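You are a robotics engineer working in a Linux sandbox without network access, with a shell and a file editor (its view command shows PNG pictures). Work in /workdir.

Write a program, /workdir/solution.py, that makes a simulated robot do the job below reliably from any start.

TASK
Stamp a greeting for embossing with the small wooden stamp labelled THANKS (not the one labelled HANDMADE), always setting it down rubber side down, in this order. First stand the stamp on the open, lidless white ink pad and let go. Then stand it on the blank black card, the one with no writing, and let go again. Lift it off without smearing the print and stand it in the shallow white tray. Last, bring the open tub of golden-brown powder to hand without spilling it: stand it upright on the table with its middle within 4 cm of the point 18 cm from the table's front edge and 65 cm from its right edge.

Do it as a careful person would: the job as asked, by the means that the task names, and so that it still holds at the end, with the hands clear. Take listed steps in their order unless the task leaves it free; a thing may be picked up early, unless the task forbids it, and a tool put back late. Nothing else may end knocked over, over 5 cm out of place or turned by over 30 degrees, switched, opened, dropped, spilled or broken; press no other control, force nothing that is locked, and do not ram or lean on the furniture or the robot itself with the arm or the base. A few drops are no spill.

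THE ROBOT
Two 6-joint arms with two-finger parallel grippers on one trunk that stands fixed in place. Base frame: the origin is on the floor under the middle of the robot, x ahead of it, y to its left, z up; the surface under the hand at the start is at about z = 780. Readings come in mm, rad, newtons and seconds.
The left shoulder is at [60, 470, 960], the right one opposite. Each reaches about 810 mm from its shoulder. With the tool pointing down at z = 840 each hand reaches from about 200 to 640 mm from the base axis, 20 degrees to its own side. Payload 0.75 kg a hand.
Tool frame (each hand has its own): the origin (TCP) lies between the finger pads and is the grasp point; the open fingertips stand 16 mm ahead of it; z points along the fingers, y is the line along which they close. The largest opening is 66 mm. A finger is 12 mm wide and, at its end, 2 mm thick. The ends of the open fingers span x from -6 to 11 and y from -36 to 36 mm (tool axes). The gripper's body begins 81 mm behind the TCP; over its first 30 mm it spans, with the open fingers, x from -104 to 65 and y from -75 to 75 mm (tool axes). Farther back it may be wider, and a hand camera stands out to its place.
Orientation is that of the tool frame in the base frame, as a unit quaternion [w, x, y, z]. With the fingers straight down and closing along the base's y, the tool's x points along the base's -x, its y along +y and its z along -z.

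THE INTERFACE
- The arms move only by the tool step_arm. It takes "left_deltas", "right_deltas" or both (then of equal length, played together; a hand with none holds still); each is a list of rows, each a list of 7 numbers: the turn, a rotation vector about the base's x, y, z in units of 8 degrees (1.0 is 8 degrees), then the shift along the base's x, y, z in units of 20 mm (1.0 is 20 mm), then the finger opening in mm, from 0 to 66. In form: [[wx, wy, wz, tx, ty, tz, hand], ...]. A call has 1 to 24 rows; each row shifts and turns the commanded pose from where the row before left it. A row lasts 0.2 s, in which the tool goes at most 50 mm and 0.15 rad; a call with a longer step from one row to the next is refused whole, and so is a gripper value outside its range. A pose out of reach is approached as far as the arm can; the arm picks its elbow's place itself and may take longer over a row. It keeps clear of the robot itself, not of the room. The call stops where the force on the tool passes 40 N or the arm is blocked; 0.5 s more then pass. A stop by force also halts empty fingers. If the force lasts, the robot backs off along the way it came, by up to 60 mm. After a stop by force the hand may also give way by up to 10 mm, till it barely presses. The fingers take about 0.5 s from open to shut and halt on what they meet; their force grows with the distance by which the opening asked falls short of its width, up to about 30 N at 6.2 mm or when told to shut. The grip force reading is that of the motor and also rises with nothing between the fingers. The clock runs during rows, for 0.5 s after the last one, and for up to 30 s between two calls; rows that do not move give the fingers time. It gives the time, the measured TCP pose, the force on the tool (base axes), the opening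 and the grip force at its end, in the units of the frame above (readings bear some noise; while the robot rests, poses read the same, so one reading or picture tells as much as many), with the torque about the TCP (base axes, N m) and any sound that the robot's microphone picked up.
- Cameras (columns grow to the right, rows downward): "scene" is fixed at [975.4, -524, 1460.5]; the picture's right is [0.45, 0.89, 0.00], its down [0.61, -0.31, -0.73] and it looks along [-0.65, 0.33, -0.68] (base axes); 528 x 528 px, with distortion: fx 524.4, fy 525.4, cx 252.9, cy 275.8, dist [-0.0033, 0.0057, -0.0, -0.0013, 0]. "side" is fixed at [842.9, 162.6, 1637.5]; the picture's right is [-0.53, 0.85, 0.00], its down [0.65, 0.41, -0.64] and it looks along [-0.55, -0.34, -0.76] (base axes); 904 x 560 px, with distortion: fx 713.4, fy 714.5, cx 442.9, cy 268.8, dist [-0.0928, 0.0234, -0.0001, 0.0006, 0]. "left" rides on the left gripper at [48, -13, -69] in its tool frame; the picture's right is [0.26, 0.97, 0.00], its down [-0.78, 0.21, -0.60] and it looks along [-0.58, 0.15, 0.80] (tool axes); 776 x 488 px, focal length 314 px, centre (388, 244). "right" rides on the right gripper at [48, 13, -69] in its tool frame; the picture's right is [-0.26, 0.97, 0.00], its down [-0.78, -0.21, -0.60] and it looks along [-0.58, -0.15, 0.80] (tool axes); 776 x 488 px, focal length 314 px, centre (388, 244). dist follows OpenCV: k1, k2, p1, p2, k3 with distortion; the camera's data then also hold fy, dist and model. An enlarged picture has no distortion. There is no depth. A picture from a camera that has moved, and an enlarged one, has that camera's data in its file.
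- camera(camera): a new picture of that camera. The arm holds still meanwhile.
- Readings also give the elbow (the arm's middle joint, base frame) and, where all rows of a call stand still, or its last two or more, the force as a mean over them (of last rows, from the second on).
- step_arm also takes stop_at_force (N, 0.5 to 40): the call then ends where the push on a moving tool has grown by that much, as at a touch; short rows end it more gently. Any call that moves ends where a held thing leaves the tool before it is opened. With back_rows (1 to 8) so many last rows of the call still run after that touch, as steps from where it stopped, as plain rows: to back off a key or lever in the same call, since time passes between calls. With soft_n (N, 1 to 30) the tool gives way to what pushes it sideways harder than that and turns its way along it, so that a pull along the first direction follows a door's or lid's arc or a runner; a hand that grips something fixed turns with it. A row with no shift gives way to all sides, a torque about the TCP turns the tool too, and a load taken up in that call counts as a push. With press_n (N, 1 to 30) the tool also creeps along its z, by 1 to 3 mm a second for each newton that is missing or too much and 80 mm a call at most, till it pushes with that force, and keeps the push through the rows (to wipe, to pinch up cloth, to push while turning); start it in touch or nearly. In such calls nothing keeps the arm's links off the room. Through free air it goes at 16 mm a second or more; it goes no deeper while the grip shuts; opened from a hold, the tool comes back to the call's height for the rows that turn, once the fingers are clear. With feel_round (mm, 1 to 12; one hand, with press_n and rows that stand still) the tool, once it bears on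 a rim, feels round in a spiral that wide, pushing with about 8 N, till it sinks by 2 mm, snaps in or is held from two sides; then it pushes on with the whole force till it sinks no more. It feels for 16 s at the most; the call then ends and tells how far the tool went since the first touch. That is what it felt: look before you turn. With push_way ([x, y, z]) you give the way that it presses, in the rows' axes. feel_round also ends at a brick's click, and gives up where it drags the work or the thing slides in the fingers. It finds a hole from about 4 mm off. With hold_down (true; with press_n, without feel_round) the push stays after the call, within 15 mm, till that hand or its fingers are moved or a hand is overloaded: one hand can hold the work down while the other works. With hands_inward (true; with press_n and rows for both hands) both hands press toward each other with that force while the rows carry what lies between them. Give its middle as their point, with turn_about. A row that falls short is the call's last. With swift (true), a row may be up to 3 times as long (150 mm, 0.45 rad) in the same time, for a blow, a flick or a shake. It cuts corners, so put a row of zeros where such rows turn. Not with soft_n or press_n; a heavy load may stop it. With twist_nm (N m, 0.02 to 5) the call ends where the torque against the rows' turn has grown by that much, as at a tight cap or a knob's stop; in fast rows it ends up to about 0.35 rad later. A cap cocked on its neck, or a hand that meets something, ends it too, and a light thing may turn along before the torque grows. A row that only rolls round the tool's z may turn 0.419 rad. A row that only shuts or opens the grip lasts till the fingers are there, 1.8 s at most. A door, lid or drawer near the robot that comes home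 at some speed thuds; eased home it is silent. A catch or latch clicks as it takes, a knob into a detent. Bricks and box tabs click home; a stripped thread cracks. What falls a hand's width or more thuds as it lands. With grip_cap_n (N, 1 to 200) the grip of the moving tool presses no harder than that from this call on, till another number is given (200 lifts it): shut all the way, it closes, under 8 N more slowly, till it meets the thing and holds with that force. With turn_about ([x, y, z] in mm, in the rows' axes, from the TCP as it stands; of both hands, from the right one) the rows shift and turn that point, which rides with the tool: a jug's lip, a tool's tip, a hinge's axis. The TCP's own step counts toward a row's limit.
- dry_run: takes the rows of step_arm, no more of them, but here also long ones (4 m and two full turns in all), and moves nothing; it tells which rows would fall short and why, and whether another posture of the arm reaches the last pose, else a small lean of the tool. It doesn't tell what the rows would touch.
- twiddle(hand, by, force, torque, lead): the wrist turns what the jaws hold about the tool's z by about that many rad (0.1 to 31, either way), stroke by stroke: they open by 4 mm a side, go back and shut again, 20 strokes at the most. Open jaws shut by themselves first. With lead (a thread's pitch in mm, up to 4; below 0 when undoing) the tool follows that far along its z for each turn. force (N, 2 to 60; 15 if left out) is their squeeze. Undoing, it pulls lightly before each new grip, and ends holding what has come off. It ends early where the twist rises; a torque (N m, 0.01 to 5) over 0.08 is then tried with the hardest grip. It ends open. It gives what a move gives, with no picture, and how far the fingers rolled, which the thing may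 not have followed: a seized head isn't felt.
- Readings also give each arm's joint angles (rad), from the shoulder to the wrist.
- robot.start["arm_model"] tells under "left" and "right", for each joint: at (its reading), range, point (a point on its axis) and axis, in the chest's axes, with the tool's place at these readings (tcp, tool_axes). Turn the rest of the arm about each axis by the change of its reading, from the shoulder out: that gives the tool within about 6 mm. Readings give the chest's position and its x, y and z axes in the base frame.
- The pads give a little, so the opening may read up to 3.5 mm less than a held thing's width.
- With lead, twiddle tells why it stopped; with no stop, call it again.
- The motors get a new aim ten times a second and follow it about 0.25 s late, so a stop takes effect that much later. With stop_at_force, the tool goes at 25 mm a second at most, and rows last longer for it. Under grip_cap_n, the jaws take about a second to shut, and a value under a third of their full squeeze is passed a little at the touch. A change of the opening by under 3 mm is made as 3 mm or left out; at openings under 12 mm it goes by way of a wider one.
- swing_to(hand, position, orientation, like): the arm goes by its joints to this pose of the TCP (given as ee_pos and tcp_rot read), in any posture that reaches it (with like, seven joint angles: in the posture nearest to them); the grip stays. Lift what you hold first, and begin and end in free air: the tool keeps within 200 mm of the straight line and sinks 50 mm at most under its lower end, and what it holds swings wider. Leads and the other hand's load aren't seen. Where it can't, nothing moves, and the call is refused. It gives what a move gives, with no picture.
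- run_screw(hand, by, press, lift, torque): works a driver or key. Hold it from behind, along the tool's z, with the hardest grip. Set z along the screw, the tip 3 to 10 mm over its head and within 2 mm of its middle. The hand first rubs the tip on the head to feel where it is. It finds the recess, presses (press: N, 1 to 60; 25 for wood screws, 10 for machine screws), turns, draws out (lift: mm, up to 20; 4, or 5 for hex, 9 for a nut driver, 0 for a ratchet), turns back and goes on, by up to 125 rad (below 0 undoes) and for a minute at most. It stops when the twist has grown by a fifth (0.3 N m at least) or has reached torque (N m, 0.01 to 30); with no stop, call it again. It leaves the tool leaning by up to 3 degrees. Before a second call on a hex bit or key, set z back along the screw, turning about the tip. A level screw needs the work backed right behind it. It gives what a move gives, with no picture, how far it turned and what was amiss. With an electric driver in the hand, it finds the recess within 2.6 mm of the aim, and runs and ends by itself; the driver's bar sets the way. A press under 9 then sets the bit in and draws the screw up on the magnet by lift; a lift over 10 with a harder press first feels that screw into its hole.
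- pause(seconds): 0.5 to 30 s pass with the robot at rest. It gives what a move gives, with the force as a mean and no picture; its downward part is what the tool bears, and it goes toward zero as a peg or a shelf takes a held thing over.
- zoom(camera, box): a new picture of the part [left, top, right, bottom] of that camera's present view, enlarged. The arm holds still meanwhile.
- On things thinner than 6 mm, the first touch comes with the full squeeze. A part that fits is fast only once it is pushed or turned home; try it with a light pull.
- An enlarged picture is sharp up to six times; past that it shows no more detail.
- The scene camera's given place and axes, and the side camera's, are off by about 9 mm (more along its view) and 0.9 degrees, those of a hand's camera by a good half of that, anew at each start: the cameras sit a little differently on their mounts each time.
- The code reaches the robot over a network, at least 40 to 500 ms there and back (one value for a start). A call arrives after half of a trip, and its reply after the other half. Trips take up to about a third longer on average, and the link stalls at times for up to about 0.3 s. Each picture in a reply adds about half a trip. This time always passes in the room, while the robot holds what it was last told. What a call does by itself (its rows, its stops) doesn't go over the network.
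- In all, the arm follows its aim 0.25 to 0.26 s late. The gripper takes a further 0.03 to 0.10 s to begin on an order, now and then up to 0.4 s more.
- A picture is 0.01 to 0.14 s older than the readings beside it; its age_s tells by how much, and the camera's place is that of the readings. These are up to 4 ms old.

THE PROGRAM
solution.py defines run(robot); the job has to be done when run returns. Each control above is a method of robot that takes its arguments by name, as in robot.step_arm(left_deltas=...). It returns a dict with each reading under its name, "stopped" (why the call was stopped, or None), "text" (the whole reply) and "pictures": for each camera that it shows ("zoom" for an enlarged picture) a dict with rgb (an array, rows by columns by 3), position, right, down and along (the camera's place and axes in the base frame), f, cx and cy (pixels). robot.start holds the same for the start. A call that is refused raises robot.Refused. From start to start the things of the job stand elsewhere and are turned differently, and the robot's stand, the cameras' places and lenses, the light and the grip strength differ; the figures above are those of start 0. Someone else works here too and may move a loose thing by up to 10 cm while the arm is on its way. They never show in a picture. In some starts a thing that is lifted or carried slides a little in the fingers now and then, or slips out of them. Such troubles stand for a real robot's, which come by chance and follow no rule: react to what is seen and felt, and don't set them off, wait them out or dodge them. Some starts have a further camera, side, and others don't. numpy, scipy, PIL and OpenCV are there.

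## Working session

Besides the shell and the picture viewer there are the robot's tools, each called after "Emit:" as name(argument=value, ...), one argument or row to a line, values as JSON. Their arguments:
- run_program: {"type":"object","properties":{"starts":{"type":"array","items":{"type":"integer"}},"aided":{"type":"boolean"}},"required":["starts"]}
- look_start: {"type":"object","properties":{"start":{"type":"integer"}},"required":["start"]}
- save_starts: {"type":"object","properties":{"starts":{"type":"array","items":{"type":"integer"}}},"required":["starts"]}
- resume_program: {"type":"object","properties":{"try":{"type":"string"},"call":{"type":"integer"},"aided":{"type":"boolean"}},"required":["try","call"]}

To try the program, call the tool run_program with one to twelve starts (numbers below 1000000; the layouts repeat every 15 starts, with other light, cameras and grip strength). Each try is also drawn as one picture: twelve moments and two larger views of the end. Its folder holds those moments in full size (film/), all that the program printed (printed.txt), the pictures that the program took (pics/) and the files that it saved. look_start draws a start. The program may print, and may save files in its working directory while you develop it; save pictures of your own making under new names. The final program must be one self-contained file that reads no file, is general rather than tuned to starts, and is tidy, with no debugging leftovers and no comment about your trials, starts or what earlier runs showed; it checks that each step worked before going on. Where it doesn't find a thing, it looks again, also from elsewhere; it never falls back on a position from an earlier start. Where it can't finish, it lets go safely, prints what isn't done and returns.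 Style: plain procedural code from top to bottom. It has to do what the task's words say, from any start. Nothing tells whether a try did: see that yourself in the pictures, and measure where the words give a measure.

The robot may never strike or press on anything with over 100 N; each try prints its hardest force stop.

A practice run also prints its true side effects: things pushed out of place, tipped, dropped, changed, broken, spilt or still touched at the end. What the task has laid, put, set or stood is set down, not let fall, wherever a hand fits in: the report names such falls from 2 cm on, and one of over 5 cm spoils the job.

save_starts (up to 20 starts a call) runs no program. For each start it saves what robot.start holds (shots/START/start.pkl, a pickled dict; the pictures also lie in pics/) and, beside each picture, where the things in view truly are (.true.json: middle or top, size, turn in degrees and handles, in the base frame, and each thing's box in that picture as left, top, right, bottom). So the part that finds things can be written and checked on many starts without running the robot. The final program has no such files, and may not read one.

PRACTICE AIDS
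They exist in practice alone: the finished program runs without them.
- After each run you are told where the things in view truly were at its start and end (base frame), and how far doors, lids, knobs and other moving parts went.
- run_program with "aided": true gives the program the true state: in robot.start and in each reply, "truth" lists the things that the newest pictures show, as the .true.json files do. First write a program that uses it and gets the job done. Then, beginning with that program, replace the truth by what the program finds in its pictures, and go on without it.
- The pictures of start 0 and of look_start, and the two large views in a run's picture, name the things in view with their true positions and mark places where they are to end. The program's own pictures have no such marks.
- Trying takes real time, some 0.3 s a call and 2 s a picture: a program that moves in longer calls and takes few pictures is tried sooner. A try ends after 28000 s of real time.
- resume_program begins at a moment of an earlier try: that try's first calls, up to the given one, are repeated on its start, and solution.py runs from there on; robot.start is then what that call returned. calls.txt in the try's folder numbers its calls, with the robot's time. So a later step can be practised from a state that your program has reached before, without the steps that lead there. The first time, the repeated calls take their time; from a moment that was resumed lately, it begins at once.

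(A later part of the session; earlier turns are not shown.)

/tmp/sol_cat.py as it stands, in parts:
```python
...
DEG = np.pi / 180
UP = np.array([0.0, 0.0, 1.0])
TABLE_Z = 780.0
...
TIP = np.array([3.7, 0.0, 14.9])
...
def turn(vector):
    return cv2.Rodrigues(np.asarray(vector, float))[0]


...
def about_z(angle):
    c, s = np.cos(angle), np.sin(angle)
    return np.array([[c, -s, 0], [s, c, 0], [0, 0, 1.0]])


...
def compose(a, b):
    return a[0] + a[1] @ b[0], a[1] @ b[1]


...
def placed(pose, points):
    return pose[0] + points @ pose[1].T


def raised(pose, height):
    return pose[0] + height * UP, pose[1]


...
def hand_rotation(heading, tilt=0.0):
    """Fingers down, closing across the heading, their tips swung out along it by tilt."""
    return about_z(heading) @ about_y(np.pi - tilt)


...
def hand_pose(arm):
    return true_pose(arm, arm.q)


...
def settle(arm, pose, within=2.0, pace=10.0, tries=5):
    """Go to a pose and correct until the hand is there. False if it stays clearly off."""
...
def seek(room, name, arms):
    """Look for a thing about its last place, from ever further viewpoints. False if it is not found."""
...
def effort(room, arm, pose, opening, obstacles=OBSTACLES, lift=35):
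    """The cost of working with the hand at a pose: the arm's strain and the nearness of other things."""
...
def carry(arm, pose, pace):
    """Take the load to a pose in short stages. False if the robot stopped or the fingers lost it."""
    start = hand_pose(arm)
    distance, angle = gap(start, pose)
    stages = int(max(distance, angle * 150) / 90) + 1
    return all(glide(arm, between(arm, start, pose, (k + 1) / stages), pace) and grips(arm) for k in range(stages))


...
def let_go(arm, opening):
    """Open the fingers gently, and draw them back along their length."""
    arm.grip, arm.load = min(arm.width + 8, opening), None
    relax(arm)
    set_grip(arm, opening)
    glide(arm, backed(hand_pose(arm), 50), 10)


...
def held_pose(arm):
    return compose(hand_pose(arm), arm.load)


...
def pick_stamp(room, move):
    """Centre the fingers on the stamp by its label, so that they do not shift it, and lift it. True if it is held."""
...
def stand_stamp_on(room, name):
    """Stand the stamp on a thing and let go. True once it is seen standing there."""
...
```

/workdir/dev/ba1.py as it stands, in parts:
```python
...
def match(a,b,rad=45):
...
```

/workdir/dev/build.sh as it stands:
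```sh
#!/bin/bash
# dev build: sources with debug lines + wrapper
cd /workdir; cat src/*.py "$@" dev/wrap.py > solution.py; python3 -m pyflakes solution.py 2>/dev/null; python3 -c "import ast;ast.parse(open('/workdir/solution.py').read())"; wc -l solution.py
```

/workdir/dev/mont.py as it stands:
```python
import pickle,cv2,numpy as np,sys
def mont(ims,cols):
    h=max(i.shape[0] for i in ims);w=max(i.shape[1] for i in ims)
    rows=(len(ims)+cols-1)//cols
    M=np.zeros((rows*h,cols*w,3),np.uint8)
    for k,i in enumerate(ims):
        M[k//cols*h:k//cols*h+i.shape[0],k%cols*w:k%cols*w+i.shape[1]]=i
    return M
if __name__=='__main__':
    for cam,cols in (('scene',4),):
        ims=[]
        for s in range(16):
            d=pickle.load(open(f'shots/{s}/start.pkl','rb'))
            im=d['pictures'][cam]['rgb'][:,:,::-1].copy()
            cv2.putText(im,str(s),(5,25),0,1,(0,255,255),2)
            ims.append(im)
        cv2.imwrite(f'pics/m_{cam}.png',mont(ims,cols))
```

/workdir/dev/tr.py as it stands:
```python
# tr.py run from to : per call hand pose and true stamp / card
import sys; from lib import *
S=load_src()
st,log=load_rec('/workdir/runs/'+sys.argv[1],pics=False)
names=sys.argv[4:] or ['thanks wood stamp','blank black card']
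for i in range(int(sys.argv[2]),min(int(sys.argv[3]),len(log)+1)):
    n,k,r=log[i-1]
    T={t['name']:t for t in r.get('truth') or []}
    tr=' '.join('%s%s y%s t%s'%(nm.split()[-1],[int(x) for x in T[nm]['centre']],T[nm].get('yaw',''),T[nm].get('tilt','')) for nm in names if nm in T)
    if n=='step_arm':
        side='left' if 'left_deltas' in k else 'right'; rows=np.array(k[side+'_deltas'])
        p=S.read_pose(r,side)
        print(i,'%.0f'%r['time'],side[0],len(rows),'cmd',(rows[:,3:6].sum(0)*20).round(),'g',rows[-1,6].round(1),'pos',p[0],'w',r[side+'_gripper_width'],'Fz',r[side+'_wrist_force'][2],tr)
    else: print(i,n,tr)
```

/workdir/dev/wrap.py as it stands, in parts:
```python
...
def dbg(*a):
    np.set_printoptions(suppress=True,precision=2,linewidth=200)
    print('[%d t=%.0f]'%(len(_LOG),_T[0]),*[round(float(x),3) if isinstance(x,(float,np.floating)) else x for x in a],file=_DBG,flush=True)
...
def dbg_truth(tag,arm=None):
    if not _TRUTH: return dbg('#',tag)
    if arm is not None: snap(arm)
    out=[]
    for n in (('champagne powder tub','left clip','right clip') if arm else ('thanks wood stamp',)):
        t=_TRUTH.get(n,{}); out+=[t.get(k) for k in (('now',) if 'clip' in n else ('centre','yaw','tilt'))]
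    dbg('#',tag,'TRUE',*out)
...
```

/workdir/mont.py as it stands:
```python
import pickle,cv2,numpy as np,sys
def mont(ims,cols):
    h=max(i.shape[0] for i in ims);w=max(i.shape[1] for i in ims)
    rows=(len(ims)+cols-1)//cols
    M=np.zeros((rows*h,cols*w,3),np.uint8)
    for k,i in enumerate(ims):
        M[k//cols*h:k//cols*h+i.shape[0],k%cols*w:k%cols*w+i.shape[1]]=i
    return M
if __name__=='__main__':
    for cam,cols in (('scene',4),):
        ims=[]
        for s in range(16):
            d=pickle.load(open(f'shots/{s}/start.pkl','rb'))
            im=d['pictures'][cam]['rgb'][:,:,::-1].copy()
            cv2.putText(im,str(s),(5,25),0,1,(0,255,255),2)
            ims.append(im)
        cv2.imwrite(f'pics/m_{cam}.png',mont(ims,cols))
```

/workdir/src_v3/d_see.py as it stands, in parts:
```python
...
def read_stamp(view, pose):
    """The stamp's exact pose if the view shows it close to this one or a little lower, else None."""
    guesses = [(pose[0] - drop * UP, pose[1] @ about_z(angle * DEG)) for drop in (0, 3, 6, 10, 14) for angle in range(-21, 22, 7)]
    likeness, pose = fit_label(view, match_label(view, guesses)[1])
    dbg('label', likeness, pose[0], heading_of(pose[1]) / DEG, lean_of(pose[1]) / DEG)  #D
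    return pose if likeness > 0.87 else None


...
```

```bash
cd /workdir/dev && sed -n '745,790p' ../runs/022_start27/dbg.txt | cut -c1-170; python3 tr.py 022_start27 826 850 | cut -c1-170
```

```text
[801 t=846] slid [-0.45  0.35 -1.4 ] [-0.64 -0.91  0.03] 27.0
[802 t=848] STOPPED stopped in row 4 (left hand): the held thing left the tool; the commanded pose is now the measured one
[802 t=848] # delivered False TRUE [408.0, -23.0, 794.0] -1.0 0
[806 t=853] label 0.989 [403.19 -22.77 805.48] -1.373 1.139
[806 t=853] CYCLE 17 left 33.0 1.742
[810 t=858] label 0.975 [404.31 -23.08 805.09] -1.529 0.992
[810 t=858] centre [ 2.65  1.   64.27] -0.344
[812 t=860] label 0.96 [403.41 -22.81 806.13] -1.441 0.555
[812 t=860] centre [ 0.09 -0.31 21.95] -0.277
[814 t=862] label 0.935 [403.67 -22.74 805.92] -1.56 0.687
[814 t=862] centre [1.19 0.85 2.21] -0.574
[816 t=864] label 0.927 [403.6  -22.9  806.41] -1.578 0.675
[816 t=864] centre [-1.65 -1.18 -1.3 ] -0.159
[818 t=865] label 0.924 [403.59 -22.93 806.02] -1.571 0.659
[818 t=865] centre [-0.83 -0.71 -1.77] -0.149
[820 t=867] label 0.926 [403.69 -22.89 805.89] -1.541 0.694
[820 t=867] centre [-0.58 -0.34 -1.64] -0.12
[827 t=874] slack 6
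[827 t=874] poised -0.636 -0.382
[828 t=877] light 27.8
[830 t=880] VAR 0
[830 t=880] # grasped 27.0 TRUE [409.0, -25.0, 802.0] -1.0 1
[831 t=880] label 0.853 [403.48 -24.73 815.02] -1.237 1.52
[834 t=883] label 0.85 [390.16 -18.37 831.78] 3.107 0.227
[834 t=883] still card 1.0 0.511
[837 t=886] label 0.864 [394.77 -26.96 816.51] 3.166 2.184
[837 t=886] # delivered False TRUE [400.0, -27.0, 804.0] 4.0 2
[838 t=886] label 0.868 [394.71 -26.98 816.54] 3.149 2.194
[842 t=892] label 0.895 [287.43  48.19 834.67] 0.458 1.728
[842 t=892] slid [-1.95  0.99 -2.84] [-0.36 -0.48  0.08] 27.0
[844 t=896] touch 3.237 short 1.966
[845 t=897] touch 0.518 short 3.247
[846 t=899] touch 0.317 short 7.046
[851 t=905] label 0.978 [289.84  49.43 804.94] 0.081 1.047
[851 t=905] CYCLE 18 left 28.0 1.254
[854 t=907] label 0.983 [289.94  49.41 804.61] 0.04 1.318
[854 t=907] centre [ 3.56  3.22 67.21] 0.032
[856 t=910] label 0.975 [288.9   49.47 805.6 ] 0.173 0.661
[856 t=910] centre [ 1.11  0.56 22.45] 0.198
[858 t=912] label 0.956 [289.26  49.51 805.19] 0.099 0.727
[858 t=912] centre [-0.68 -1.58  1.64] -0.379
[860 t=914] label 0.957 [289.1   49.6  805.42] 0.086 0.696
[860 t=914] centre [-0.22 -0.37  1.21] -0.179
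[865 t=918] slack 4
[865 t=918] poised -0.174 -0.152
[866 t=921] light 27.8
826 873 l 1 cmd [ 0. -0.  2.] g 50.0 pos [394.3 -33.1 806.5] w 49.6 Fz -7.6 stamp[408, -23, 794] y-1.0 t0 card[397, -22, 780] y t
827 874 l 1 cmd [ 0. -0.  2.] g 50.0 pos [394.3 -33.9 807.7] w 49.6 Fz -7.8 stamp[408, -23, 794] y-1.0 t0 card[397, -22, 780] y t
828 877 l 1 cmd [0. 0. 0.] g 0.0 pos [395.8 -35.8 811.6] w 27.8 Fz -1.6 stamp[408, -24, 794] y-1.0 t1 card[397, -22, 780] y t
829 878 l 4 cmd [ 1. -2.  9.] g 0.0 pos [396.1 -36.6 819.2] w 27.8 Fz -8.5 stamp[408, -25, 801] y-1.0 t1 card[397, -22, 780] y t
830 880 l 1 cmd [0. 0. 0.] g 0.0 pos [396.  -37.1 819.9] w 27.0 Fz -8.1 stamp[409, -25, 802] y-1.0 t1 card[397, -22, 780] y t
831 camera stamp[409, -25, 802] y-1.0 t1 card[397, -22, 780] y t
832 881 l 3 cmd [ 1.  0. 19.] g 0.0 pos [396.2 -37.  836. ] w 27.0 Fz -8.9 stamp[408, -25, 818] y-1.0 t1 card[397, -22, 780] y t
833 883 l 4 cmd [-14.   9. -25.] g 0.0 pos [384.2 -30.6 836. ] w 27.0 Fz 1.1 stamp[396, -18, 819] y3.0 t0 card[397, -22, 780] y t
834 camera stamp[396, -18, 819] y3.0 t0 card[397, -22, 780] y t
835 885 l 5 cmd [  5.  -6. -18.] g 0.0 pos [387.5 -37.7 819.7] w 27.0 Fz 3.5 stamp[400, -26, 802] y4.0 t2 card[397, -22, 780] y t
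836 886 l 1 cmd [-1. -1. 11.] g 0.0 pos [387.9 -38.9 821. ] w 27.0 Fz -0.8 stamp[400, -27, 804] y4.0 t2 card[397, -22, 780] y t
837 camera stamp[400, -27, 804] y4.0 t2 card[397, -22, 780] y t
838 camera stamp[400, -27, 804] y4.0 t2 card[397, -22, 780] y t
839 888 l 3 cmd [ 1. -3. 30.] g 0.0 pos [390.3 -40.5 836.2] w 27.0 Fz -6.7 stamp[402, -29, 818] y4.0 t2 card[397, -22, 780] y t
840 890 l 6 cmd [-56.  38.  -5.] g 0.0 pos [334.9  -5.9 840.7] w 27.0 Fz -6.9 stamp[348, 6, 824] y2.0 t2 card[397, -22, 780] y t
841 892 l 7 cmd [-58.  41.  -6.] g 0.0 pos [277.8  36.4 838.4] w 27.0 Fz -6.0 stamp[292, 49, 822] y1.0 t1 card[397, -22, 780] y t
842 camera stamp[292, 48, 822] y1.0 t1 card[397, -22, 780] y t
843 894 l 5 cmd [  3.  -0. -35.] g 0.0 pos [279.8  35.6 818.2] w 27.0 Fz 3.5 stamp[294, 48, 803] y1.0 t1 card[397, -22, 780] y t
844 896 l 5 cmd [-1.  2. -8.] g 0.0 pos [279.2  36.6 812.1] w 27.0 Fz 3.5 stamp[294, 49, 797] y0.0 t1 card[397, -22, 780] y t
845 897 l 4 cmd [-0.  1. -4.] g 0.0 pos [279.5  37.5 809.3] w 27.0 Fz 4.5 stamp[294, 50, 794] y0.0 t1 card[397, -22, 780] y t
846 899 l 5 cmd [-0.  1. -4.] g 0.0 pos [279.6  37.5 809.1] w 27.0 Fz 9.1 stamp[294, 50, 793] y0.0 t1 card[397, -22, 780] y t
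847 900 l 1 cmd [ 1. -3. 16.] g 0.0 pos [279.7  37.6 809.2] w 27.0 Fz -4.8 stamp[294, 50, 793] y0.0 t1 card[397, -22, 780] y t
848 902 l 1 cmd [0. 0. 0.] g 35.0 pos [279.7  37.6 809.3] w 35.1 Fz -3.8 stamp[294, 50, 793] y0.0 t0 card[397, -22, 780] y t
849 902 l 1 cmd [0. 0. 0.] g 50.0 pos [278.8  38.1 808.4] w 50.0 Fz -3.7 stamp[294, 50, 793] y0.0 t0 card[397, -22, 780] y t
```

```bash
cd /workdir/dev && cat show.py && python3 show.py 022_start27 820 831 834 837 && python3 - <<'E'
import re,glob,numpy as np
v=[]
for f in glob.glob('/workdir/runs/*/dbg.txt'):
    for l in open(f):
        m=re.match(r'\[(\d+) t=\d+\] label (\S+)',l)
        if m and float(m[2])<0.92: v.append((round(float(m[2]),2),f[14:-8],int(m[1])))
print(sorted(v))
E
```

```text
# show.py run idx... : pictures by log index (nearest picture at or before)
import sys; sys.path.insert(0,'/workdir/dev')
from mont import *
from lib import *
run='/workdir/runs/'+sys.argv[1]; st,log=load_rec(run); ims=[]
for i in map(int,sys.argv[2:]):
    while not log[i-1][2]['pictures']: i-=1
    im=list(log[i-1][2]['pictures'].values())[0]['rgb'][:,:,::-1].copy(); cv2.putText(im,str(i),(5,25),0,.9,(0,255,255),2); ims.append(im)
cols=min(len(ims),3) if len(ims)!=4 else 2; M=mont(ims,cols); f=min(1,1700/M.shape[1])
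cv2.imwrite('/workdir/pics/v.png',cv2.resize(M,None,fx=f,fy=f,interpolation=cv2.INTER_AREA))
[(0.18, '015_start4', 47), (0.18, '015_start4', 51), (0.2, '014_start18', 51), (0.22, '014_start18', 47), (0.39, '015_start8', 47), (0.41, '015_start8', 51), (0.49, '010_start4', 179), (0.58, '010_start4', 172), (0.59, '010_start4', 162), (0.61, '010_start4', 183), (0.62, '010_start4', 165), (0.72, '014_start16', 47), (0.73, '008_start0', 178), (0.73, '008_start0', 214), (0.73, '014_start16', 51), (0.73, '017_start8', 96), (0.74, '008_start0', 68), (0.74, '008_start0', 104), (0.74, '008_start0', 141), (0.74, '008_start0', 250), (0.76, '010_start4', 176), (0.78, '010_start4', 169), (0.82, '008_start4', 257), (0.83, '008_start4', 138), (0.84, '008_start4', 64), (0.84, '008_start4', 100), (0.84, '008_start4', 178), (0.84, '016_start4', 480), (0.85, '008_start4', 218), (0.85, '014_start24', 182), (0.85, '016_start4', 475), (0.85, '016_start4', 476), (0.85, '022_start27', 831), (0.85, '022_start27', 834), (0.86, '016_start4', 473), (0.86, '016_start4', 500), (0.86, '022_start27', 837), (0.87, '012_start11', 131), (0.87, '016_start4', 471), (0.87, '016_start4', 508), (0.87, '017_start8', 156), (0.87, '017_start8', 158), (0.87, '022_start27', 838), (0.88, '016_start4', 504), (0.88, '016_start4', 510), (0.88, '016_start4', 512), (0.88, '016_start4', 514), (0.88, '016_start4', 516), (0.88, '016_start4', 518), (0.88, '017_start8', 117), (0.88, '017_start8', 121), (0.88, '017_start8', 125), (0.88, '017_start8', 129), (0.88, '017_start8', 153), (0.88, '017_start8', 160), (0.88, '017_start8', 162), (0.88, '017_start8', 164), (0.88, '017_start8', 166), (0.88, '017_start8', 168), (0.88, '017_start8', 170), (0.89, '017_start8', 119), (0.89, '017_start8', 123), (0.89, '017_start8', 127), (0.89, '017_start8',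 131), (0.9, '015_start4', 566), (0.9, '015_start4', 568), (0.9, '020_start16', 218), (0.9, '021_start8', 260), (0.9, '022_start27', 842), (0.91, '009_start4', 125), (0.91, '015_start4', 306), (0.91, '015_start4', 308), (0.91, '015_start4', 319), (0.91, '015_start4', 322), (0.91, '015_start4', 325), (0.91, '015_start4', 327), (0.91, '015_start4', 329), (0.91, '015_start4', 331), (0.91, '015_start4', 333), (0.91, '015_start4', 335), (0.91, '015_start4', 337), (0.91, '015_start4', 339), (0.91, '015_start4', 341), (0.91, '015_start4', 343), (0.91, '015_start4', 345), (0.91, '015_start4', 347), (0.91, '015_start4', 349), (0.91, '015_start4', 351), (0.91, '015_start4', 353), (0.91, '015_start4', 560), (0.91, '015_start4', 570), (0.91, '015_start4', 572), (0.91, '015_start4', 574), (0.91, '015_start4', 576), (0.91, '015_start4', 578), (0.91, '016_start4', 774), (0.91, '017_start8', 115), (0.91, '020_start16', 182), (0.91, '020_start16', 221), (0.91, '020_start16', 223), (0.91, '020_start16', 225), (0.91, '020_start16', 227), (0.91, '020_start16', 229), (0.91, '020_start16', 231), (0.91, '020_start16', 233), (0.91, '020_start16', 235), (0.91, '020_start16', 383), (0.91, '020_start16', 386), (0.91, '020_start16', 388), (0.91, '021_start8', 258), (0.92, '009_start4', 117), (0.92, '012_start9', 148), (0.92, '013_start4', 135), (0.92, '013_start9', 137), (0.92, '014_start24', 173), (0.92, '015_start4', 177), (0.92, '015_start4', 451), (0.92, '015_start4', 467), (0.92, '016_start16', 393), (0.92, '016_start16', 396), (0.92, '020_start16', 177), (0.92, '020_start16', 392), (0.92, '020_start16', 394), (0.92, '020_start16', 396), (0.92, '020_start16', 400), (0.92, '022_start27', 768), (0.92, '022_start27', 869)]
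```

View /workdir/pics/v.png

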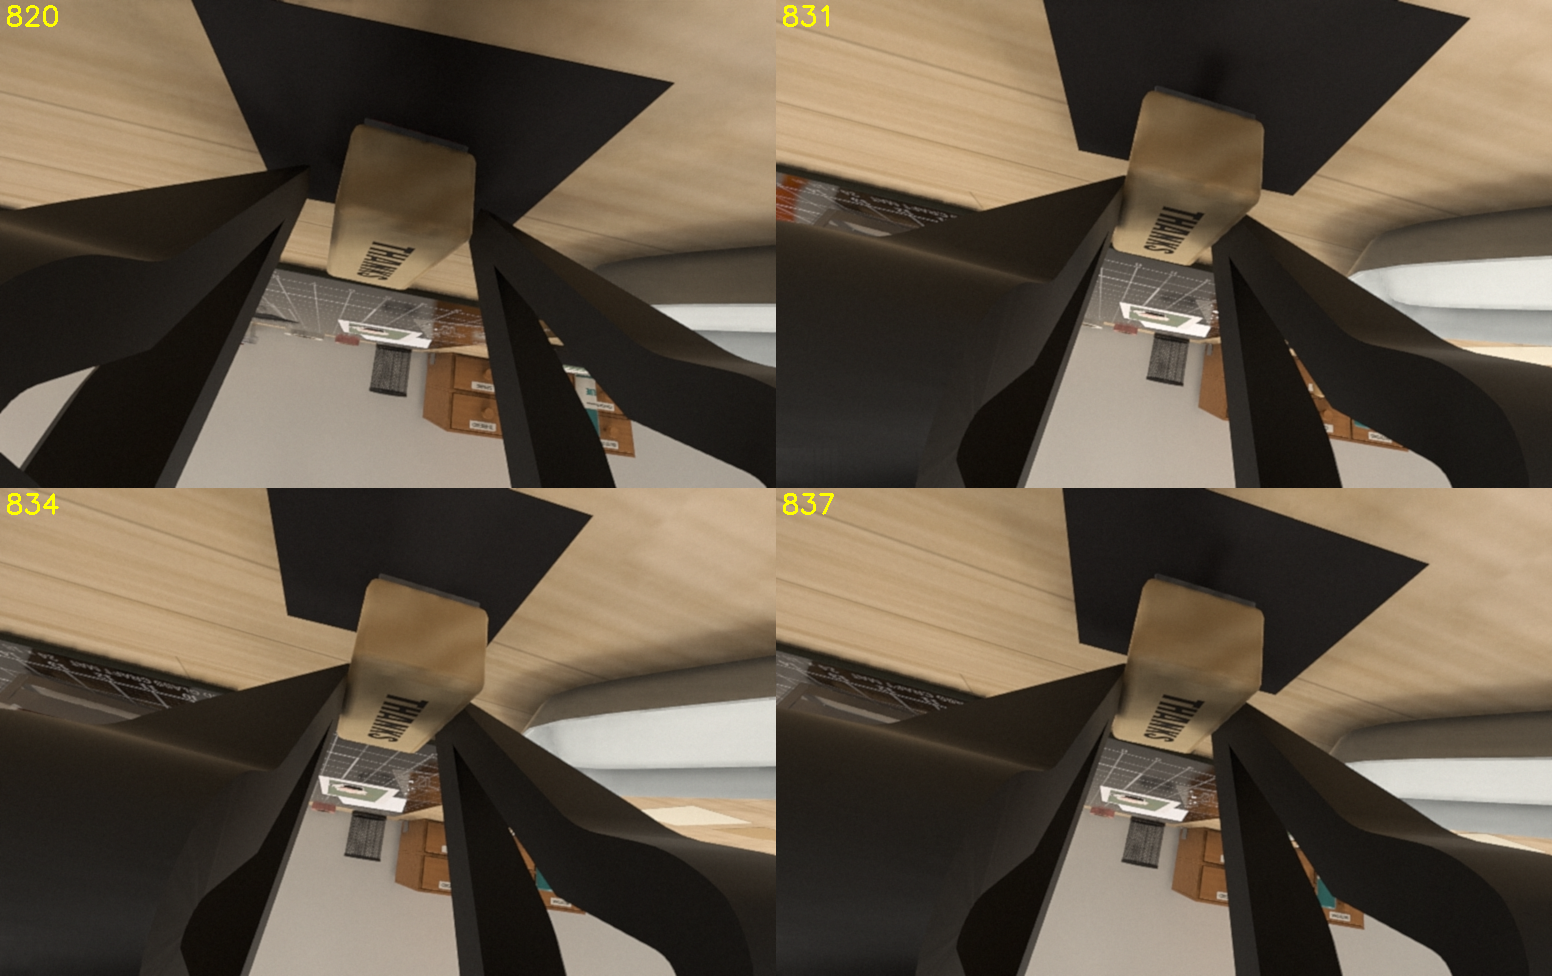

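```bash
cd /workdir && sed -i 's/return pose if likeness > 0.87 else None/return pose if likeness > 0.8 else None/' src/d_see.py && cat > dev/x_topple.py <<'E'

def topple(room):
    best = None
    for arm in room.arms:
        for q in (1, 3):
            rot = hand_rotation(q * 90 * DEG, -20 * DEG); grasp = (-14 * UP - rot @ TIP, rot)
            c = effort(room, arm, compose(room.places['stamp'], grasp), 66)
            if best is None or c < best[0]: best = c, arm, grasp
    c, arm, grasp = best; dbg('topple', c)
    if not pick_stamp(room, SimpleNamespace(arm=arm, grasp=grasp, opening=66.)): return
    here = hand_pose(arm); carry(arm, raised(here, 25), 10)
    rng = np.random.default_rng(int(room.goal[0] * 100))
    here = hand_pose(arm); st = held_pose(arm); mid = placed(st, np.array([0, 0, -13.]))
    R = turn(-65 * DEG * here[1][:, 1]); R = R if (R @ here[1])[:, 2] @ here[1][:, 0] < 0 else R.T
    R = about_z(rng.uniform(-30, 30) * DEG) @ R
    new = np.r_[mid[:2], TABLE_Z + 25] + R @ (here[0] - mid), R @ here[1]
    carry(arm, raised(new, 15), 10); settle(arm, new)
    dbg_truth('rolled')
    room.places['stamp'] = held_pose(arm)
    let_go(arm, 66.)
    dbg_truth('toppled')
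    dbg('seek', seek(room, 'stamp', room.arms))

_stock = take_stock
def take_stock(arms):
    room = _stock(arms); topple(room); return room

def do_job(arms, steps):
    room = take_stock(arms)
    dbg('result', stand_stamp_on(room, 'pad'))
E
dev/build.sh dev/x_topple.py
```

```text
1435 solution.py
```

Emit:
run_program(
  starts=[1,8,12],
  aided=true,
)

```text
start 1: the program ran to its end; ended at 273 s after 163 calls; force stops 0; side effects: none; picture: runs/023_start1/film.png
truly, at the start (base frame, mm): thanks wood stamp middle [438.0, -215.0, 793.0], turned 27.0 degrees; clear ink pad middle [312.0, -153.0, 787.0], turned -86.0 degrees; blank black card middle [350.0, -20.0, 780.0], its own corners [[315.0, 19.0, 780.0], [319.0, -63.0, 780.0], [385.0, -59.0, 780.0], [381.0, 23.0, 780.0]], 100% lying open; powder catch tray middle [332.0, 186.0, 791.0], turned 155.0 degrees; champagne powder tub middle [547.0, -239.0, 807.0], turned 116.0 degrees; table front strip top [325.0, -150.0, 780.0], turned -90.0 degrees; left clip middle [569.0, -285.0, 822.0], turned to 62.0 degrees (shut 0.0, open 95.0); powder spoon middle [500.0, -535.0, 787.0], turned 82.0 degrees; right clip middle [524.0, -192.0, 816.0], turned to 96.0 degrees (shut 0.0, open 95.0); heat tool switch middle [576.0, -654.0, 835.0], slid to 0.0 (shut 0.0, open 8.0); heat tool middle [575.0, -651.0, 805.0], turned -82.0 degrees; big dandelion stamp middle [579.0, 69.0, 788.0], turned -90.0 degrees; love stamp middle [568.0, 127.0, 788.0], turned -90.0 degrees; clear ink lid middle [700.0, -530.0, 787.0], turned -90.0 degrees; second dandelion stamp middle [580.0, 88.0, 788.0], turned -90.0 degrees; hello stamp middle [589.0, 141.0, 788.0], turned -90.0 degrees
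truly, at the end (base frame, mm): thanks wood stamp middle [313.0, -154.0, 808.0], turned -86.0 degrees; clear ink pad middle [312.0, -153.0, 787.0], turned -86.0 degrees; blank black card middle [350.0, -20.0, 780.0], its own corners [[315.0, 19.0, 780.0], [319.0, -63.0, 780.0], [385.0, -59.0, 780.0], [381.0, 23.0, 780.0]], 100% lying open; powder catch tray middle [332.0, 186.0, 791.0], turned 155.0 degrees; champagne powder tub middle [554.0, -237.0, 807.0], turned 113.0 degrees; table front strip top [325.0, -150.0, 780.0], turned -90.0 degrees; powder spoon middle [500.0, -535.0, 787.0], turned 82.0 degrees; kraft gift tag middle [510.0, 465.0, 780.0], its own corners [[485.0, 491.0, 780.0], [490.0, 421.0, 780.0], [536.0, 425.0, 780.0], [531.0, 495.0, 780.0]], 100% lying open; blank cream card middle [515.0, 350.0, 780.0], its own corners [[485.0, 397.0, 780.0], [479.0, 307.0, 780.0], [545.0, 303.0, 780.0], [551.0, 393.0, 780.0]], 100% lying open; white gift tag middle [510.0, 575.0, 780.0], its own corners [[490.0, 605.0, 780.0], [483.0, 535.0, 780.0], [529.0, 531.0, 780.0], [535.0, 601.0, 780.0]], 100% lying open; heat tool switch middle [576.0, -654.0, 835.0], slid to 0.0 (shut 0.0, open 8.0); left clip middle [574.0, -284.0, 822.0], turned to 62.0 degrees (shut 0.0, open 95.0); heat tool middle [575.0, -651.0, 805.0], turned -82.0 degrees; fine brush middle [485.0, -710.0, 785.0], turned -88.0 degrees; coral ink lid middle [620.0, 350.0, 793.0], turned -94.0 degrees; coral ink pad middle [620.0, 350.0, 787.0], turned -94.0 degrees
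truly, parts that move: left clip turns from 0 (shut) to 95 (open) degrees: 62 at the start, 62 to 62 on the way, 62 at the end; right clip turns from 0 (shut) to 95 (open) degrees: 96 at the start, 96 to 96 on the way, 96 at the end; heat tool switch slides from 0 (shut) to 8 (open) mm: 0 at the start, 0 to 0 on the way, 0 at the end
Not done: stand the stamp on the ink pad; stand it on the black card; stand it in the tray; fetch the tub.

start 8: the program ran to its end; ended at 311 s after 172 calls; force stops 1, the hardest at 40 N; side effects: none; picture: runs/023_start8/film.png
truly, at the start (base frame, mm): thanks wood stamp middle [373.0, -288.0, 793.0], turned -44.0 degrees; clear ink pad middle [288.0, -182.0, 787.0], turned -13.0 degrees; blank black card middle [350.0, -70.0, 780.0], its own corners [[315.0, -31.0, 780.0], [319.0, -113.0, 780.0], [385.0, -109.0, 780.0], [381.0, -27.0, 780.0]], 100% lying open; powder catch tray middle [379.0, 168.0, 791.0], turned 86.0 degrees; champagne powder tub middle [659.0, -328.0, 807.0], turned -93.0 degrees; table front strip top [325.0, -200.0, 780.0], turned -90.0 degrees; big dandelion stamp middle [579.0, 19.0, 788.0], turned -90.0 degrees; love stamp middle [568.0, 77.0, 788.0], turned -90.0 degrees; second dandelion stamp middle [580.0, 38.0, 788.0], turned -90.0 degrees; right clip middle [656.0, -381.0, 816.0], turned to 96.0 degrees (shut 0.0, open 95.0); powder spoon middle [500.0, -585.0, 787.0], turned 82.0 degrees; clear stamp sheet middle [608.0, 67.0, 786.0], turned -66.0 degrees; left clip middle [662.0, -277.0, 822.0], turned to 62.0 degrees (shut 0.0, open 95.0); wish stamp middle [626.0, 101.0, 788.0], turned -90.0 degrees; sage ink lid middle [620.0, 185.0, 793.0], turned -85.0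 degrees; sage ink pad middle [620.0, 185.0, 787.0], turned -85.0 degrees
truly, at the end (base frame, mm): thanks wood stamp middle [289.0, -180.0, 808.0], turned -13.0 degrees; clear ink pad middle [288.0, -182.0, 787.0], turned -13.0 degrees; blank black card middle [350.0, -70.0, 780.0], its own corners [[315.0, -31.0, 780.0], [319.0, -113.0, 780.0], [385.0, -109.0, 780.0], [381.0, -27.0, 780.0]], 100% lying open; powder catch tray middle [379.0, 168.0, 791.0], turned 86.0 degrees; champagne powder tub middle [659.0, -328.0, 807.0], turned -93.0 degrees; table front strip top [325.0, -200.0, 780.0], turned -90.0 degrees; powder spoon middle [500.0, -585.0, 787.0], turned 82.0 degrees; kraft gift tag middle [510.0, 415.0, 780.0], its own corners [[485.0, 441.0, 780.0], [490.0, 371.0, 780.0], [536.0, 375.0, 780.0], [531.0, 444.0, 780.0]], 100% lying open; white gift tag middle [510.0, 525.0, 780.0], its own corners [[490.0, 555.0, 780.0], [484.0, 485.0, 780.0], [529.0, 481.0, 780.0], [535.0, 551.0, 780.0]], 100% lying open; blank cream card middle [515.0, 300.0, 780.0], its own corners [[485.0, 347.0, 780.0], [479.0, 257.0, 780.0], [545.0, 253.0, 780.0], [551.0, 342.0, 780.0]], 100% lying open; heat tool switch middle [575.0, -704.0, 835.0], slid to 0.0 (shut 0.0, open 8.0); handmade wood stamp middle [610.0, 500.0, 793.0], turned -98.0 degrees; right clip middle [656.0, -381.0, 816.0], turned to 96.0 degrees (shut 0.0, open 95.0); heat tool middle [575.0, -701.0, 805.0], turned -82.0 degrees; coral ink lid middle [620.0, 300.0, 793.0], turned -94.0 degrees; coral ink pad middle [620.0, 300.0, 787.0], turned -94.0 degrees
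truly, parts that move: right clip turns from 0 (shut) to 95 (open) degrees: 96 at the start, 96 to 96 on the way, 96 at the end; left clip turns from 0 (shut) to 95 (open) degrees: 62 at the start, 62 to 62 on the way, 62 at the end; heat tool switch slides from 0 (shut) to 8 (open) mm: 0 at the start, 0 to 0 on the way, 0 at the end
Not done: stand the stamp on the ink pad; stand it on the black card; stand it in the tray; fetch the tub.

start 12: the program ran to its end; ended at 189 s after 88 calls; force stops 0; side effects: thanks wood stamp tipped; picture: runs/023_start12/film.png
truly, at the start (base frame, mm): thanks wood stamp middle [396.0, -235.0, 793.0], turned -78.0 degrees; clear ink pad middle [282.0, -78.0, 787.0], turned -172.0 degrees; blank black card middle [400.0, -20.0, 780.0], its own corners [[365.0, 19.0, 780.0], [369.0, -63.0, 780.0], [435.0, -59.0, 780.0], [431.0, 23.0, 780.0]], 100% lying open; powder catch tray middle [413.0, 159.0, 791.0], turned 139.0 degrees; champagne powder tub middle [600.0, -200.0, 807.0], turned -16.0 degrees; table front strip top [375.0, -150.0, 780.0], turned -90.0 degrees; left clip middle [551.0, -186.0, 822.0], turned to 62.0 degrees (shut 0.0, open 95.0); powder spoon middle [550.0, -535.0, 787.0], turned 82.0 degrees; right clip middle [650.0, -215.0, 816.0], turned to 96.0 degrees (shut 0.0, open 95.0); thank you stamp middle [600.0, 119.0, 788.0], turned -90.0 degrees; dandelion seed stamp middle [618.0, 56.0, 788.0], turned -90.0 degrees; love stamp middle [618.0, 127.0, 788.0], turned -90.0 degrees; big dandelion stamp middle [629.0, 69.0, 788.0], turned -90.0 degrees; second dandelion stamp middle [630.0, 88.0, 788.0], turned -90.0 degrees; heat tool switch middle [625.0, -654.0, 835.0], slid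 to 0.0 (shut 0.0, open 8.0)
truly, at the end (base frame, mm): thanks wood stamp middle [385.0, -239.0, 794.0], turned -70.0 degrees; clear ink pad middle [282.0, -78.0, 787.0], turned -172.0 degrees; blank black card middle [400.0, -20.0, 780.0], its own corners [[365.0, 19.0, 780.0], [369.0, -63.0, 780.0], [435.0, -59.0, 780.0], [431.0, 23.0, 780.0]], 100% lying open; powder catch tray middle [413.0, 159.0, 791.0], turned 139.0 degrees; champagne powder tub middle [600.0, -200.0, 807.0], turned -16.0 degrees; table front strip top [375.0, -150.0, 780.0], turned -90.0 degrees; powder spoon middle [550.0, -535.0, 787.0], turned 82.0 degrees; kraft gift tag middle [560.0, 465.0, 780.0], its own corners [[535.0, 491.0, 780.0], [540.0, 421.0, 780.0], [586.0, 425.0, 780.0], [581.0, 494.0, 780.0]], 100% lying open; blank cream card middle [565.0, 350.0, 780.0], its own corners [[535.0, 397.0, 780.0], [529.0, 307.0, 780.0], [595.0, 303.0, 780.0], [601.0, 392.0, 780.0]], 100% lying open; heat tool switch middle [625.0, -654.0, 835.0], slid to 0.0 (shut 0.0, open 8.0); fine brush middle [535.0, -710.0, 785.0], turned -88.0 degrees; heat tool middle [625.0, -651.0, 805.0], turned -82.0 degrees; coral ink lid middle [670.0, 350.0, 793.0], turned -94.0 degrees; coral ink pad middle [670.0, 350.0, 787.0], turned -94.0 degrees; handmade wood stamp middle [660.0, 550.0, 793.0], turned -98.0 degrees; left clip middle [551.0, -186.0, 822.0], turned to 62.0 degrees (shut 0.0, open 95.0)
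truly, parts that move: left clip turns from 0 (shut) to 95 (open) degrees: 62 at the start, 62 to 62 on the way, 62 at the end; right clip turns from 0 (shut) to 95 (open) degrees: 96 at the start, 96 to 96 on the way, 96 at the end; heat tool switch slides from 0 (shut) to 8 (open) mm: 0 at the start, 0 to 0 on the way, 0 at the end
Not done: stand the stamp on the ink pad; stand it on the black card; stand it in the tray; fetch the tub.
```

```bash
cd /workdir && for s in 1 8 12; do echo == $s; sed -n '/topple /,$p' runs/023_start$s/dbg.txt | grep -v "label\|slack\|light\|VAR" | cut -c1-190; done
```

```text
== 1
[42 t=59] topple 4.176
[47 t=100] centre [-2.04  2.22 65.92] -0.886
[49 t=102] centre [-0.63  1.89 23.53] -0.042
[51 t=104] centre [-2.25  0.62  2.94] -0.174
[53 t=106] centre [-0.3  -0.68  0.87] -0.161
[55 t=107] centre [ 0.21 -0.04  0.8 ] 0.048
[63 t=114] poised -0.803 -0.136
[66 t=119] # grasped 49.1 TRUE [440.0, -213.0, 803.0] 27.0 1
[71 t=132] # rolled TRUE [437.0, -213.0, 804.0] 11.0 66
[74 t=136] # toppled TRUE [438.0, -220.0, 794.0] 13.0 90
[77 t=140] find stamp False 0.74 (array([ 434.14, -240.56,  838.23]), np.float64(-1.213466937036314), np.float64(58.68390186352704))
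[77 t=140] find stamp True 0.738 (array([ 433.63, -240.76,  841.4 ]), np.float64(-4.559254134619549), np.float64(59.7044867732369))
[79 t=145] find stamp False 0.0 None
[79 t=145] find stamp True 0.682 (array([465.55, -98.93, 800.38]), np.float64(-86.17829064172739), np.float64(18.04518142111728))
[81 t=150] find stamp False 0.715 (array([ 442.2 , -240.55,  807.29]), np.float64(4.113294253152855), np.float64(21.050153269048682))
[81 t=150] find stamp True 0.763 (array([ 368.83, -154.88,  826.77]), np.float64(-164.4130313881148), np.float64(90.33148988518319))
[83 t=154] find stamp False 0.0 None
[83 t=154] find stamp True 0.743 (array([ 299.95, -206.38,  785.28]), np.float64(-77.54375414745685), np.float64(91.67087888538624))
[85 t=158] find stamp False 0.752 (array([ 434.84, -203.45,  819.54]), np.float64(53.60250883999612), np.float64(55.59064974957067))
[85 t=158] find stamp True 0.752 (array([ 434.21, -203.06,  821.72]), np.float64(54.45972537122428), np.float64(56.22393525325335))
[87 t=163] find stamp False 0.691 (array([ 464.82, -108.37,  799.36]), np.float64(-86.00773091776115), np.float64(12.494695210573816))
[87 t=163] find stamp True 0.899 (array([ 444.23, -230.72,  787.06]), np.float64(93.53287340523376), np.float64(89.64983444183343))
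[89 t=169] find stamp False 0.747 (array([462.15, -84.64, 803.07]), np.float64(57.83489631216939), np.float64(33.94004261550729))
[89 t=169] find stamp True 0.749 (array([468.28, -82.02, 794.01]), np.float64(60.02100887164308), np.float64(32.4610890211272))
[91 t=176] find stamp False 0.0 None
[91 t=176] find stamp True 0.976 (array([ 440.34, -234.29,  793.29]), np.float64(-156.56349900775473), np.float64(91.32823185637551))
[91 t=176] seek True
[91 t=176] plan table 12.73 ('right', 102, 64, 66.0)
[94 t=182] centre [ 2.99 -2.12 61.53] -0.281
[95 t=184] centre [ 0.24 -1.86 24.95] -0.145
[96 t=186] centre [-0.6   0.16  3.71] -0.019
[97 t=187] centre [-0.19  0.51  1.36] -0.081
[104 t=193] poised -0.173 -0.357
[107 t=197] # grasped 49.1 TRUE [441.0, -219.0, 803.0] 13.0 90
[108 t=197] slid [ 0.15 -0.48  0.31] [-0.98 -0.12  0.11] 49.1
[114 t=208] slid [-0.    0.    0.03] [ 0.09  0.07 -0.03] 49.1
[116 t=212] touch 1.88 short -0.829
[117 t=213] touch -1.192 short 0.928
[118 t=214] touch -1.388 short 4.732
[119 t=215] # delivered True TRUE [413.0, -243.0, 797.0] -30.0 24
[123 t=220] # released TRUE [416.0, -238.0, 793.0] -30.0 0
[126 t=224] find pad 0.936 1.0 [ 312. -154.  795.] 94.0
[126 t=224] plan pad 1.31 ('right', -30, 0, 50.0)
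[130 t=230] centre [ 1.97 -1.05 66.9 ] -0.364
[132 t=232] centre [ 0.14  1.7  21.36] 0.46
[134 t=234] centre [-2.77 -1.43  4.14] 0.125
[136 t=236] centre [-0.9   1.08 -0.39] 0.007
[138 t=237] centre [-1.81  0.38 -1.96] -0.34
[143 t=242] poised 0.301 -1.041
[146 t=247] # grasped 27.2 TRUE [419.0, -235.0, 801.0] -29.0 1
[147 t=247] slid [-0.4  -0.58 -1.68] [-0.08 -0.2   0.79] 27.2
[151 t=254] slid [-0.07 -0.09 -7.88] [ 0.09 -0.95 -0.12] 27.2
[151 t=254] still pad 0.93 0.375
[153 t=257] touch 0.557 short 1.489
[154 t=258] touch 0.462 short 5.395
[155 t=259] # delivered True TRUE [313.0, -154.0, 808.0] -86.0 0
[159 t=264] # released TRUE [313.0, -154.0, 808.0] -86.0 0
[162 t=269] find pad 0.853 0.661 [ 310. -152.  795.] 94.0
[162 t=269] result True
[163 t=273] real time 408.769 cpu 61.328
== 8
[42 t=65] topple 0.0
[47 t=104] centre [ 0.07  0.92 62.72] -0.708
[49 t=107] centre [-0.83 -0.63 23.93] -0.569
[51 t=109] centre [ 0.44 -0.64  3.25] -0.429
[53 t=110] centre [-0.22 -0.17 -0.25] 0.207
[59 t=116] poised -1.046 -0.635
[62 t=122] # grasped 48.9 TRUE [374.0, -286.0, 801.0] -44.0 1
[68 t=137] # rolled TRUE [373.0, -286.0, 804.0] -39.0 65
[71 t=142] # toppled TRUE [369.0, -295.0, 794.0] -35.0 90
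[74 t=146] find stamp False 0.715 (array([ 457.17, -161.11,  820.09]), np.float64(-98.45382361604283), np.float64(21.80747699160963))
[74 t=146] find stamp True 0.704 (array([ 382.76, -281.3 ,  790.87]), np.float64(153.26817918565754), np.float64(21.665939574836248))
[76 t=150] find stamp False 0.699 (array([ 452.9 , -186.74,  812.17]), np.float64(-63.51297036279906), np.float64(25.000305000105918))
[76 t=150] find stamp True 0.889 (array([ 366.99, -305.27,  790.01]), np.float64(59.99369189617173), np.float64(90.44901907317407))
[78 t=156] find stamp False 0.701 (array([ 379.58, -284.68,  825.74]), np.float64(152.195973385236), np.float64(63.619662861574895))
[78 t=156] find stamp True 0.717 (array([ 373.88, -308.31,  849.63]), np.float64(-12.104346772409833), np.float64(65.70789286478833))
[80 t=161] find stamp False 0.677 (array([ 461.41, -230.74,  813.08]), np.float64(-92.94551883311232), np.float64(18.052439533689423))
[80 t=161] find stamp True 0.943 (array([ 365.23, -304.77,  793.06]), np.float64(-168.35184014352765), np.float64(90.99533699988241))
[80 t=161] seek True
[80 t=161] plan table 5.158 ('right', 55, 64, 66.0)
[83 t=168] centre [ 3.16 -0.68 63.01] -0.003
[84 t=170] centre [ 1.42 -0.86 24.75] -0.269
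[85 t=172] centre [16.32  6.91 14.37] -0.338
[86 t=173] centre [ 2.42 -0.22 24.19] -0.975
[87 t=175] STOPPED stopped in row 5 (right hand): the force on the tool passed its limit at 40 N (the readings are from after the stop); the commanded pose is now the measured one
[87 t=175] # delivered False TRUE [417.0, -326.0, 794.0] -40.0 90
[91 t=179] # released TRUE [417.0, -326.0, 794.0] -40.0 90
[94 t=184] find stamp False 0.7 (array([ 459.91, -272.62,  813.96]), np.float64(88.44512739331951), np.float64(19.89722583623312))
[94 t=184] find stamp True 0.713 (array([ 463.81, -158.23,  808.99]), np.float64(-156.4604453593975), np.float64(95.71740054750262))
[96 t=190] find stamp False 0.736 (array([ 454.77, -160.69,  811.02]), np.float64(95.01036818320377), np.float64(8.44123319963729))
[96 t=190] find stamp True 0.732 (array([ 462.09, -156.86,  803.15]), np.float64(-9.387552671735605), np.float64(93.33067032768386))
[98 t=196] find stamp False 0.697 (array([ 419.74, -308.63,  804.87]), np.float64(144.7913738973407), np.float64(38.30358906582119))
[98 t=196] find stamp True 0.697 (array([ 419.78, -308.43,  803.19]), np.float64(146.16775117876105), np.float64(38.63409655887305))
[100 t=202] find stamp False 0.669 (array([ 464.14, -228.02,  808.28]), np.float64(-93.12063451301985), np.float64(15.737800943379916))
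[100 t=202] find stamp True 0.941 (array([ 412.15, -336.  ,  793.42]), np.float64(131.41984887521502), np.float64(91.4690033178004))
[102 t=208] find pad 0.91 0.997 [ 292. -182.  795.] 167.0
[102 t=208] plan table 3.697 ('right', 49, 58, 66.0)
[105 t=214] centre [ 2.52 -0.62 63.52] 0.403
[106 t=216] centre [ 0.42  0.47 23.83] 0.044
[107 t=218] centre [-1.04 -1.65  3.49] -0.017
[108 t=219] centre [-0.29 -0.31 -0.11] 0.057
[114 t=225] poised -0.837 0.519
[117 t=230] # grasped 48.9 TRUE [420.0, -325.0, 803.0] -40.0 91
[118 t=230] slid [-0.6  -0.52  0.14] [-0.3  -0.06 -0.07] 48.9
[123 t=240] slid [ 0.    0.01 -0.  ] [-0.13  0.15 -0.08] 48.9
[125 t=244] touch -0.255 short -0.314
[126 t=245] touch -0.655 short 3.6
[127 t=247] touch -0.939 short 7.316
[128 t=248] # delivered True TRUE [409.0, -345.0, 796.0] -29.0 13
[132 t=254] # released TRUE [411.0, -343.0, 793.0] -29.0 0
[135 t=259] find pad 0.91 1.0 [ 292. -182.  795.] 167.0
[135 t=259] plan pad 0.834 ('right', -29, 0, 50.0)
[139 t=266] centre [ 2.52  2.28 63.66] 0.31
[141 t=268] centre [ 2.15  2.77 23.87] 0.253
[143 t=270] centre [0.91 2.09 3.04] 0.612
[145 t=272] centre [-1.2   0.43 -0.88] -0.16
[150 t=277] poised 0.347 0.704
[153 t=282] # grasped 26.9 TRUE [414.0, -342.0, 801.0] -29.0 1
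[154 t=282] slid [-0.21 -0.69 -0.02] [ 0.4  -0.43  0.14] 26.9
[159 t=290] slid [ 0.11 -0.03 -0.19] [ 0.11 -0.31  0.05] 26.9
[159 t=290] still pad 0.918 0.269
[161 t=294] touch 1.089 short 1.096
[162 t=296] touch -0.112 short 3.894
[163 t=297] touch -0.609 short 7.397
[164 t=298] # delivered True TRUE [288.0, -180.0, 808.0] -13.0 1
[168 t=303] # released TRUE [289.0, -180.0, 808.0] -13.0 0
[171 t=307] find pad 0.866 0.65 [ 292. -182.  795.] 166.0
[171 t=307] result True
[172 t=311] real time 455.216 cpu 62.668
== 12
[42 t=66] topple 0.0
[47 t=106] centre [ 0.56  0.31 61.9 ] 0.561
[49 t=108] centre [-2.17  0.91 20.73] 0.091
[51 t=110] centre [-0.84  0.28  1.97] -0.26
[57 t=116] poised 1.079 -0.734
[60 t=122] # grasped 49.0 TRUE [399.0, -235.0, 802.0] -78.0 1
[65 t=135] # rolled TRUE [397.0, -237.0, 804.0] -68.0 65
[68 t=140] # toppled TRUE [385.0, -239.0, 794.0] -70.0 90
[71 t=144] find stamp False 0.735 (array([ 360.27, -238.15,  834.6 ]), np.float64(-74.78556209664542), np.float64(48.29263999250418))
[71 t=144] find stamp True 0.732 (array([ 360.22, -238.14,  835.04]), np.float64(-74.67000841888766), np.float64(49.11047239778072))
[73 t=149] find stamp False 0.709 (array([ 492.97, -102.73,  807.95]), np.float64(99.96704707064558), np.float64(7.883378147756822))
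[73 t=149] find stamp True 0.953 (array([ 368.16, -241.72,  793.4 ]), np.float64(58.05258816849327), np.float64(90.61093158213579))
[73 t=149] seek True
[73 t=149] plan table inf None
[75 t=155] find stamp False 0.696 (array([ 361.34, -240.49,  817.54]), np.float64(-97.41553516850495), np.float64(48.0308083908258))
[75 t=155] find stamp True 0.743 (array([ 313.83, -138.84,  841.73]), np.float64(-91.65582419627498), np.float64(95.10480371336205))
[77 t=160] find stamp False 0.716 (array([ 486.37, -106.36,  812.43]), np.float64(-81.82392148229977), np.float64(6.709362950841743))
[77 t=160] find stamp True 0.955 (array([ 368.5 , -241.91,  793.36]), np.float64(60.02174260302267), np.float64(90.63571323211737))
[79 t=165] find pad 0.934 1.0 [274. -78. 795.] 8.5
[81 t=168] find card 0.993 1.0 [394.  -18.  780.4] 94.0
[84 t=176] find tray 0.984 0.833 [406. 162. 801.] 138.5
[87 t=184] find tub 0.971 1.0 [ 598. -196.  822.] 74.0
[87 t=184] rim 0.501 [ 595.  -196.5  826. ]
[87 t=184] plan table inf None
[87 t=184] result False
[88 t=189] real time 290.607 cpu 53.644
```

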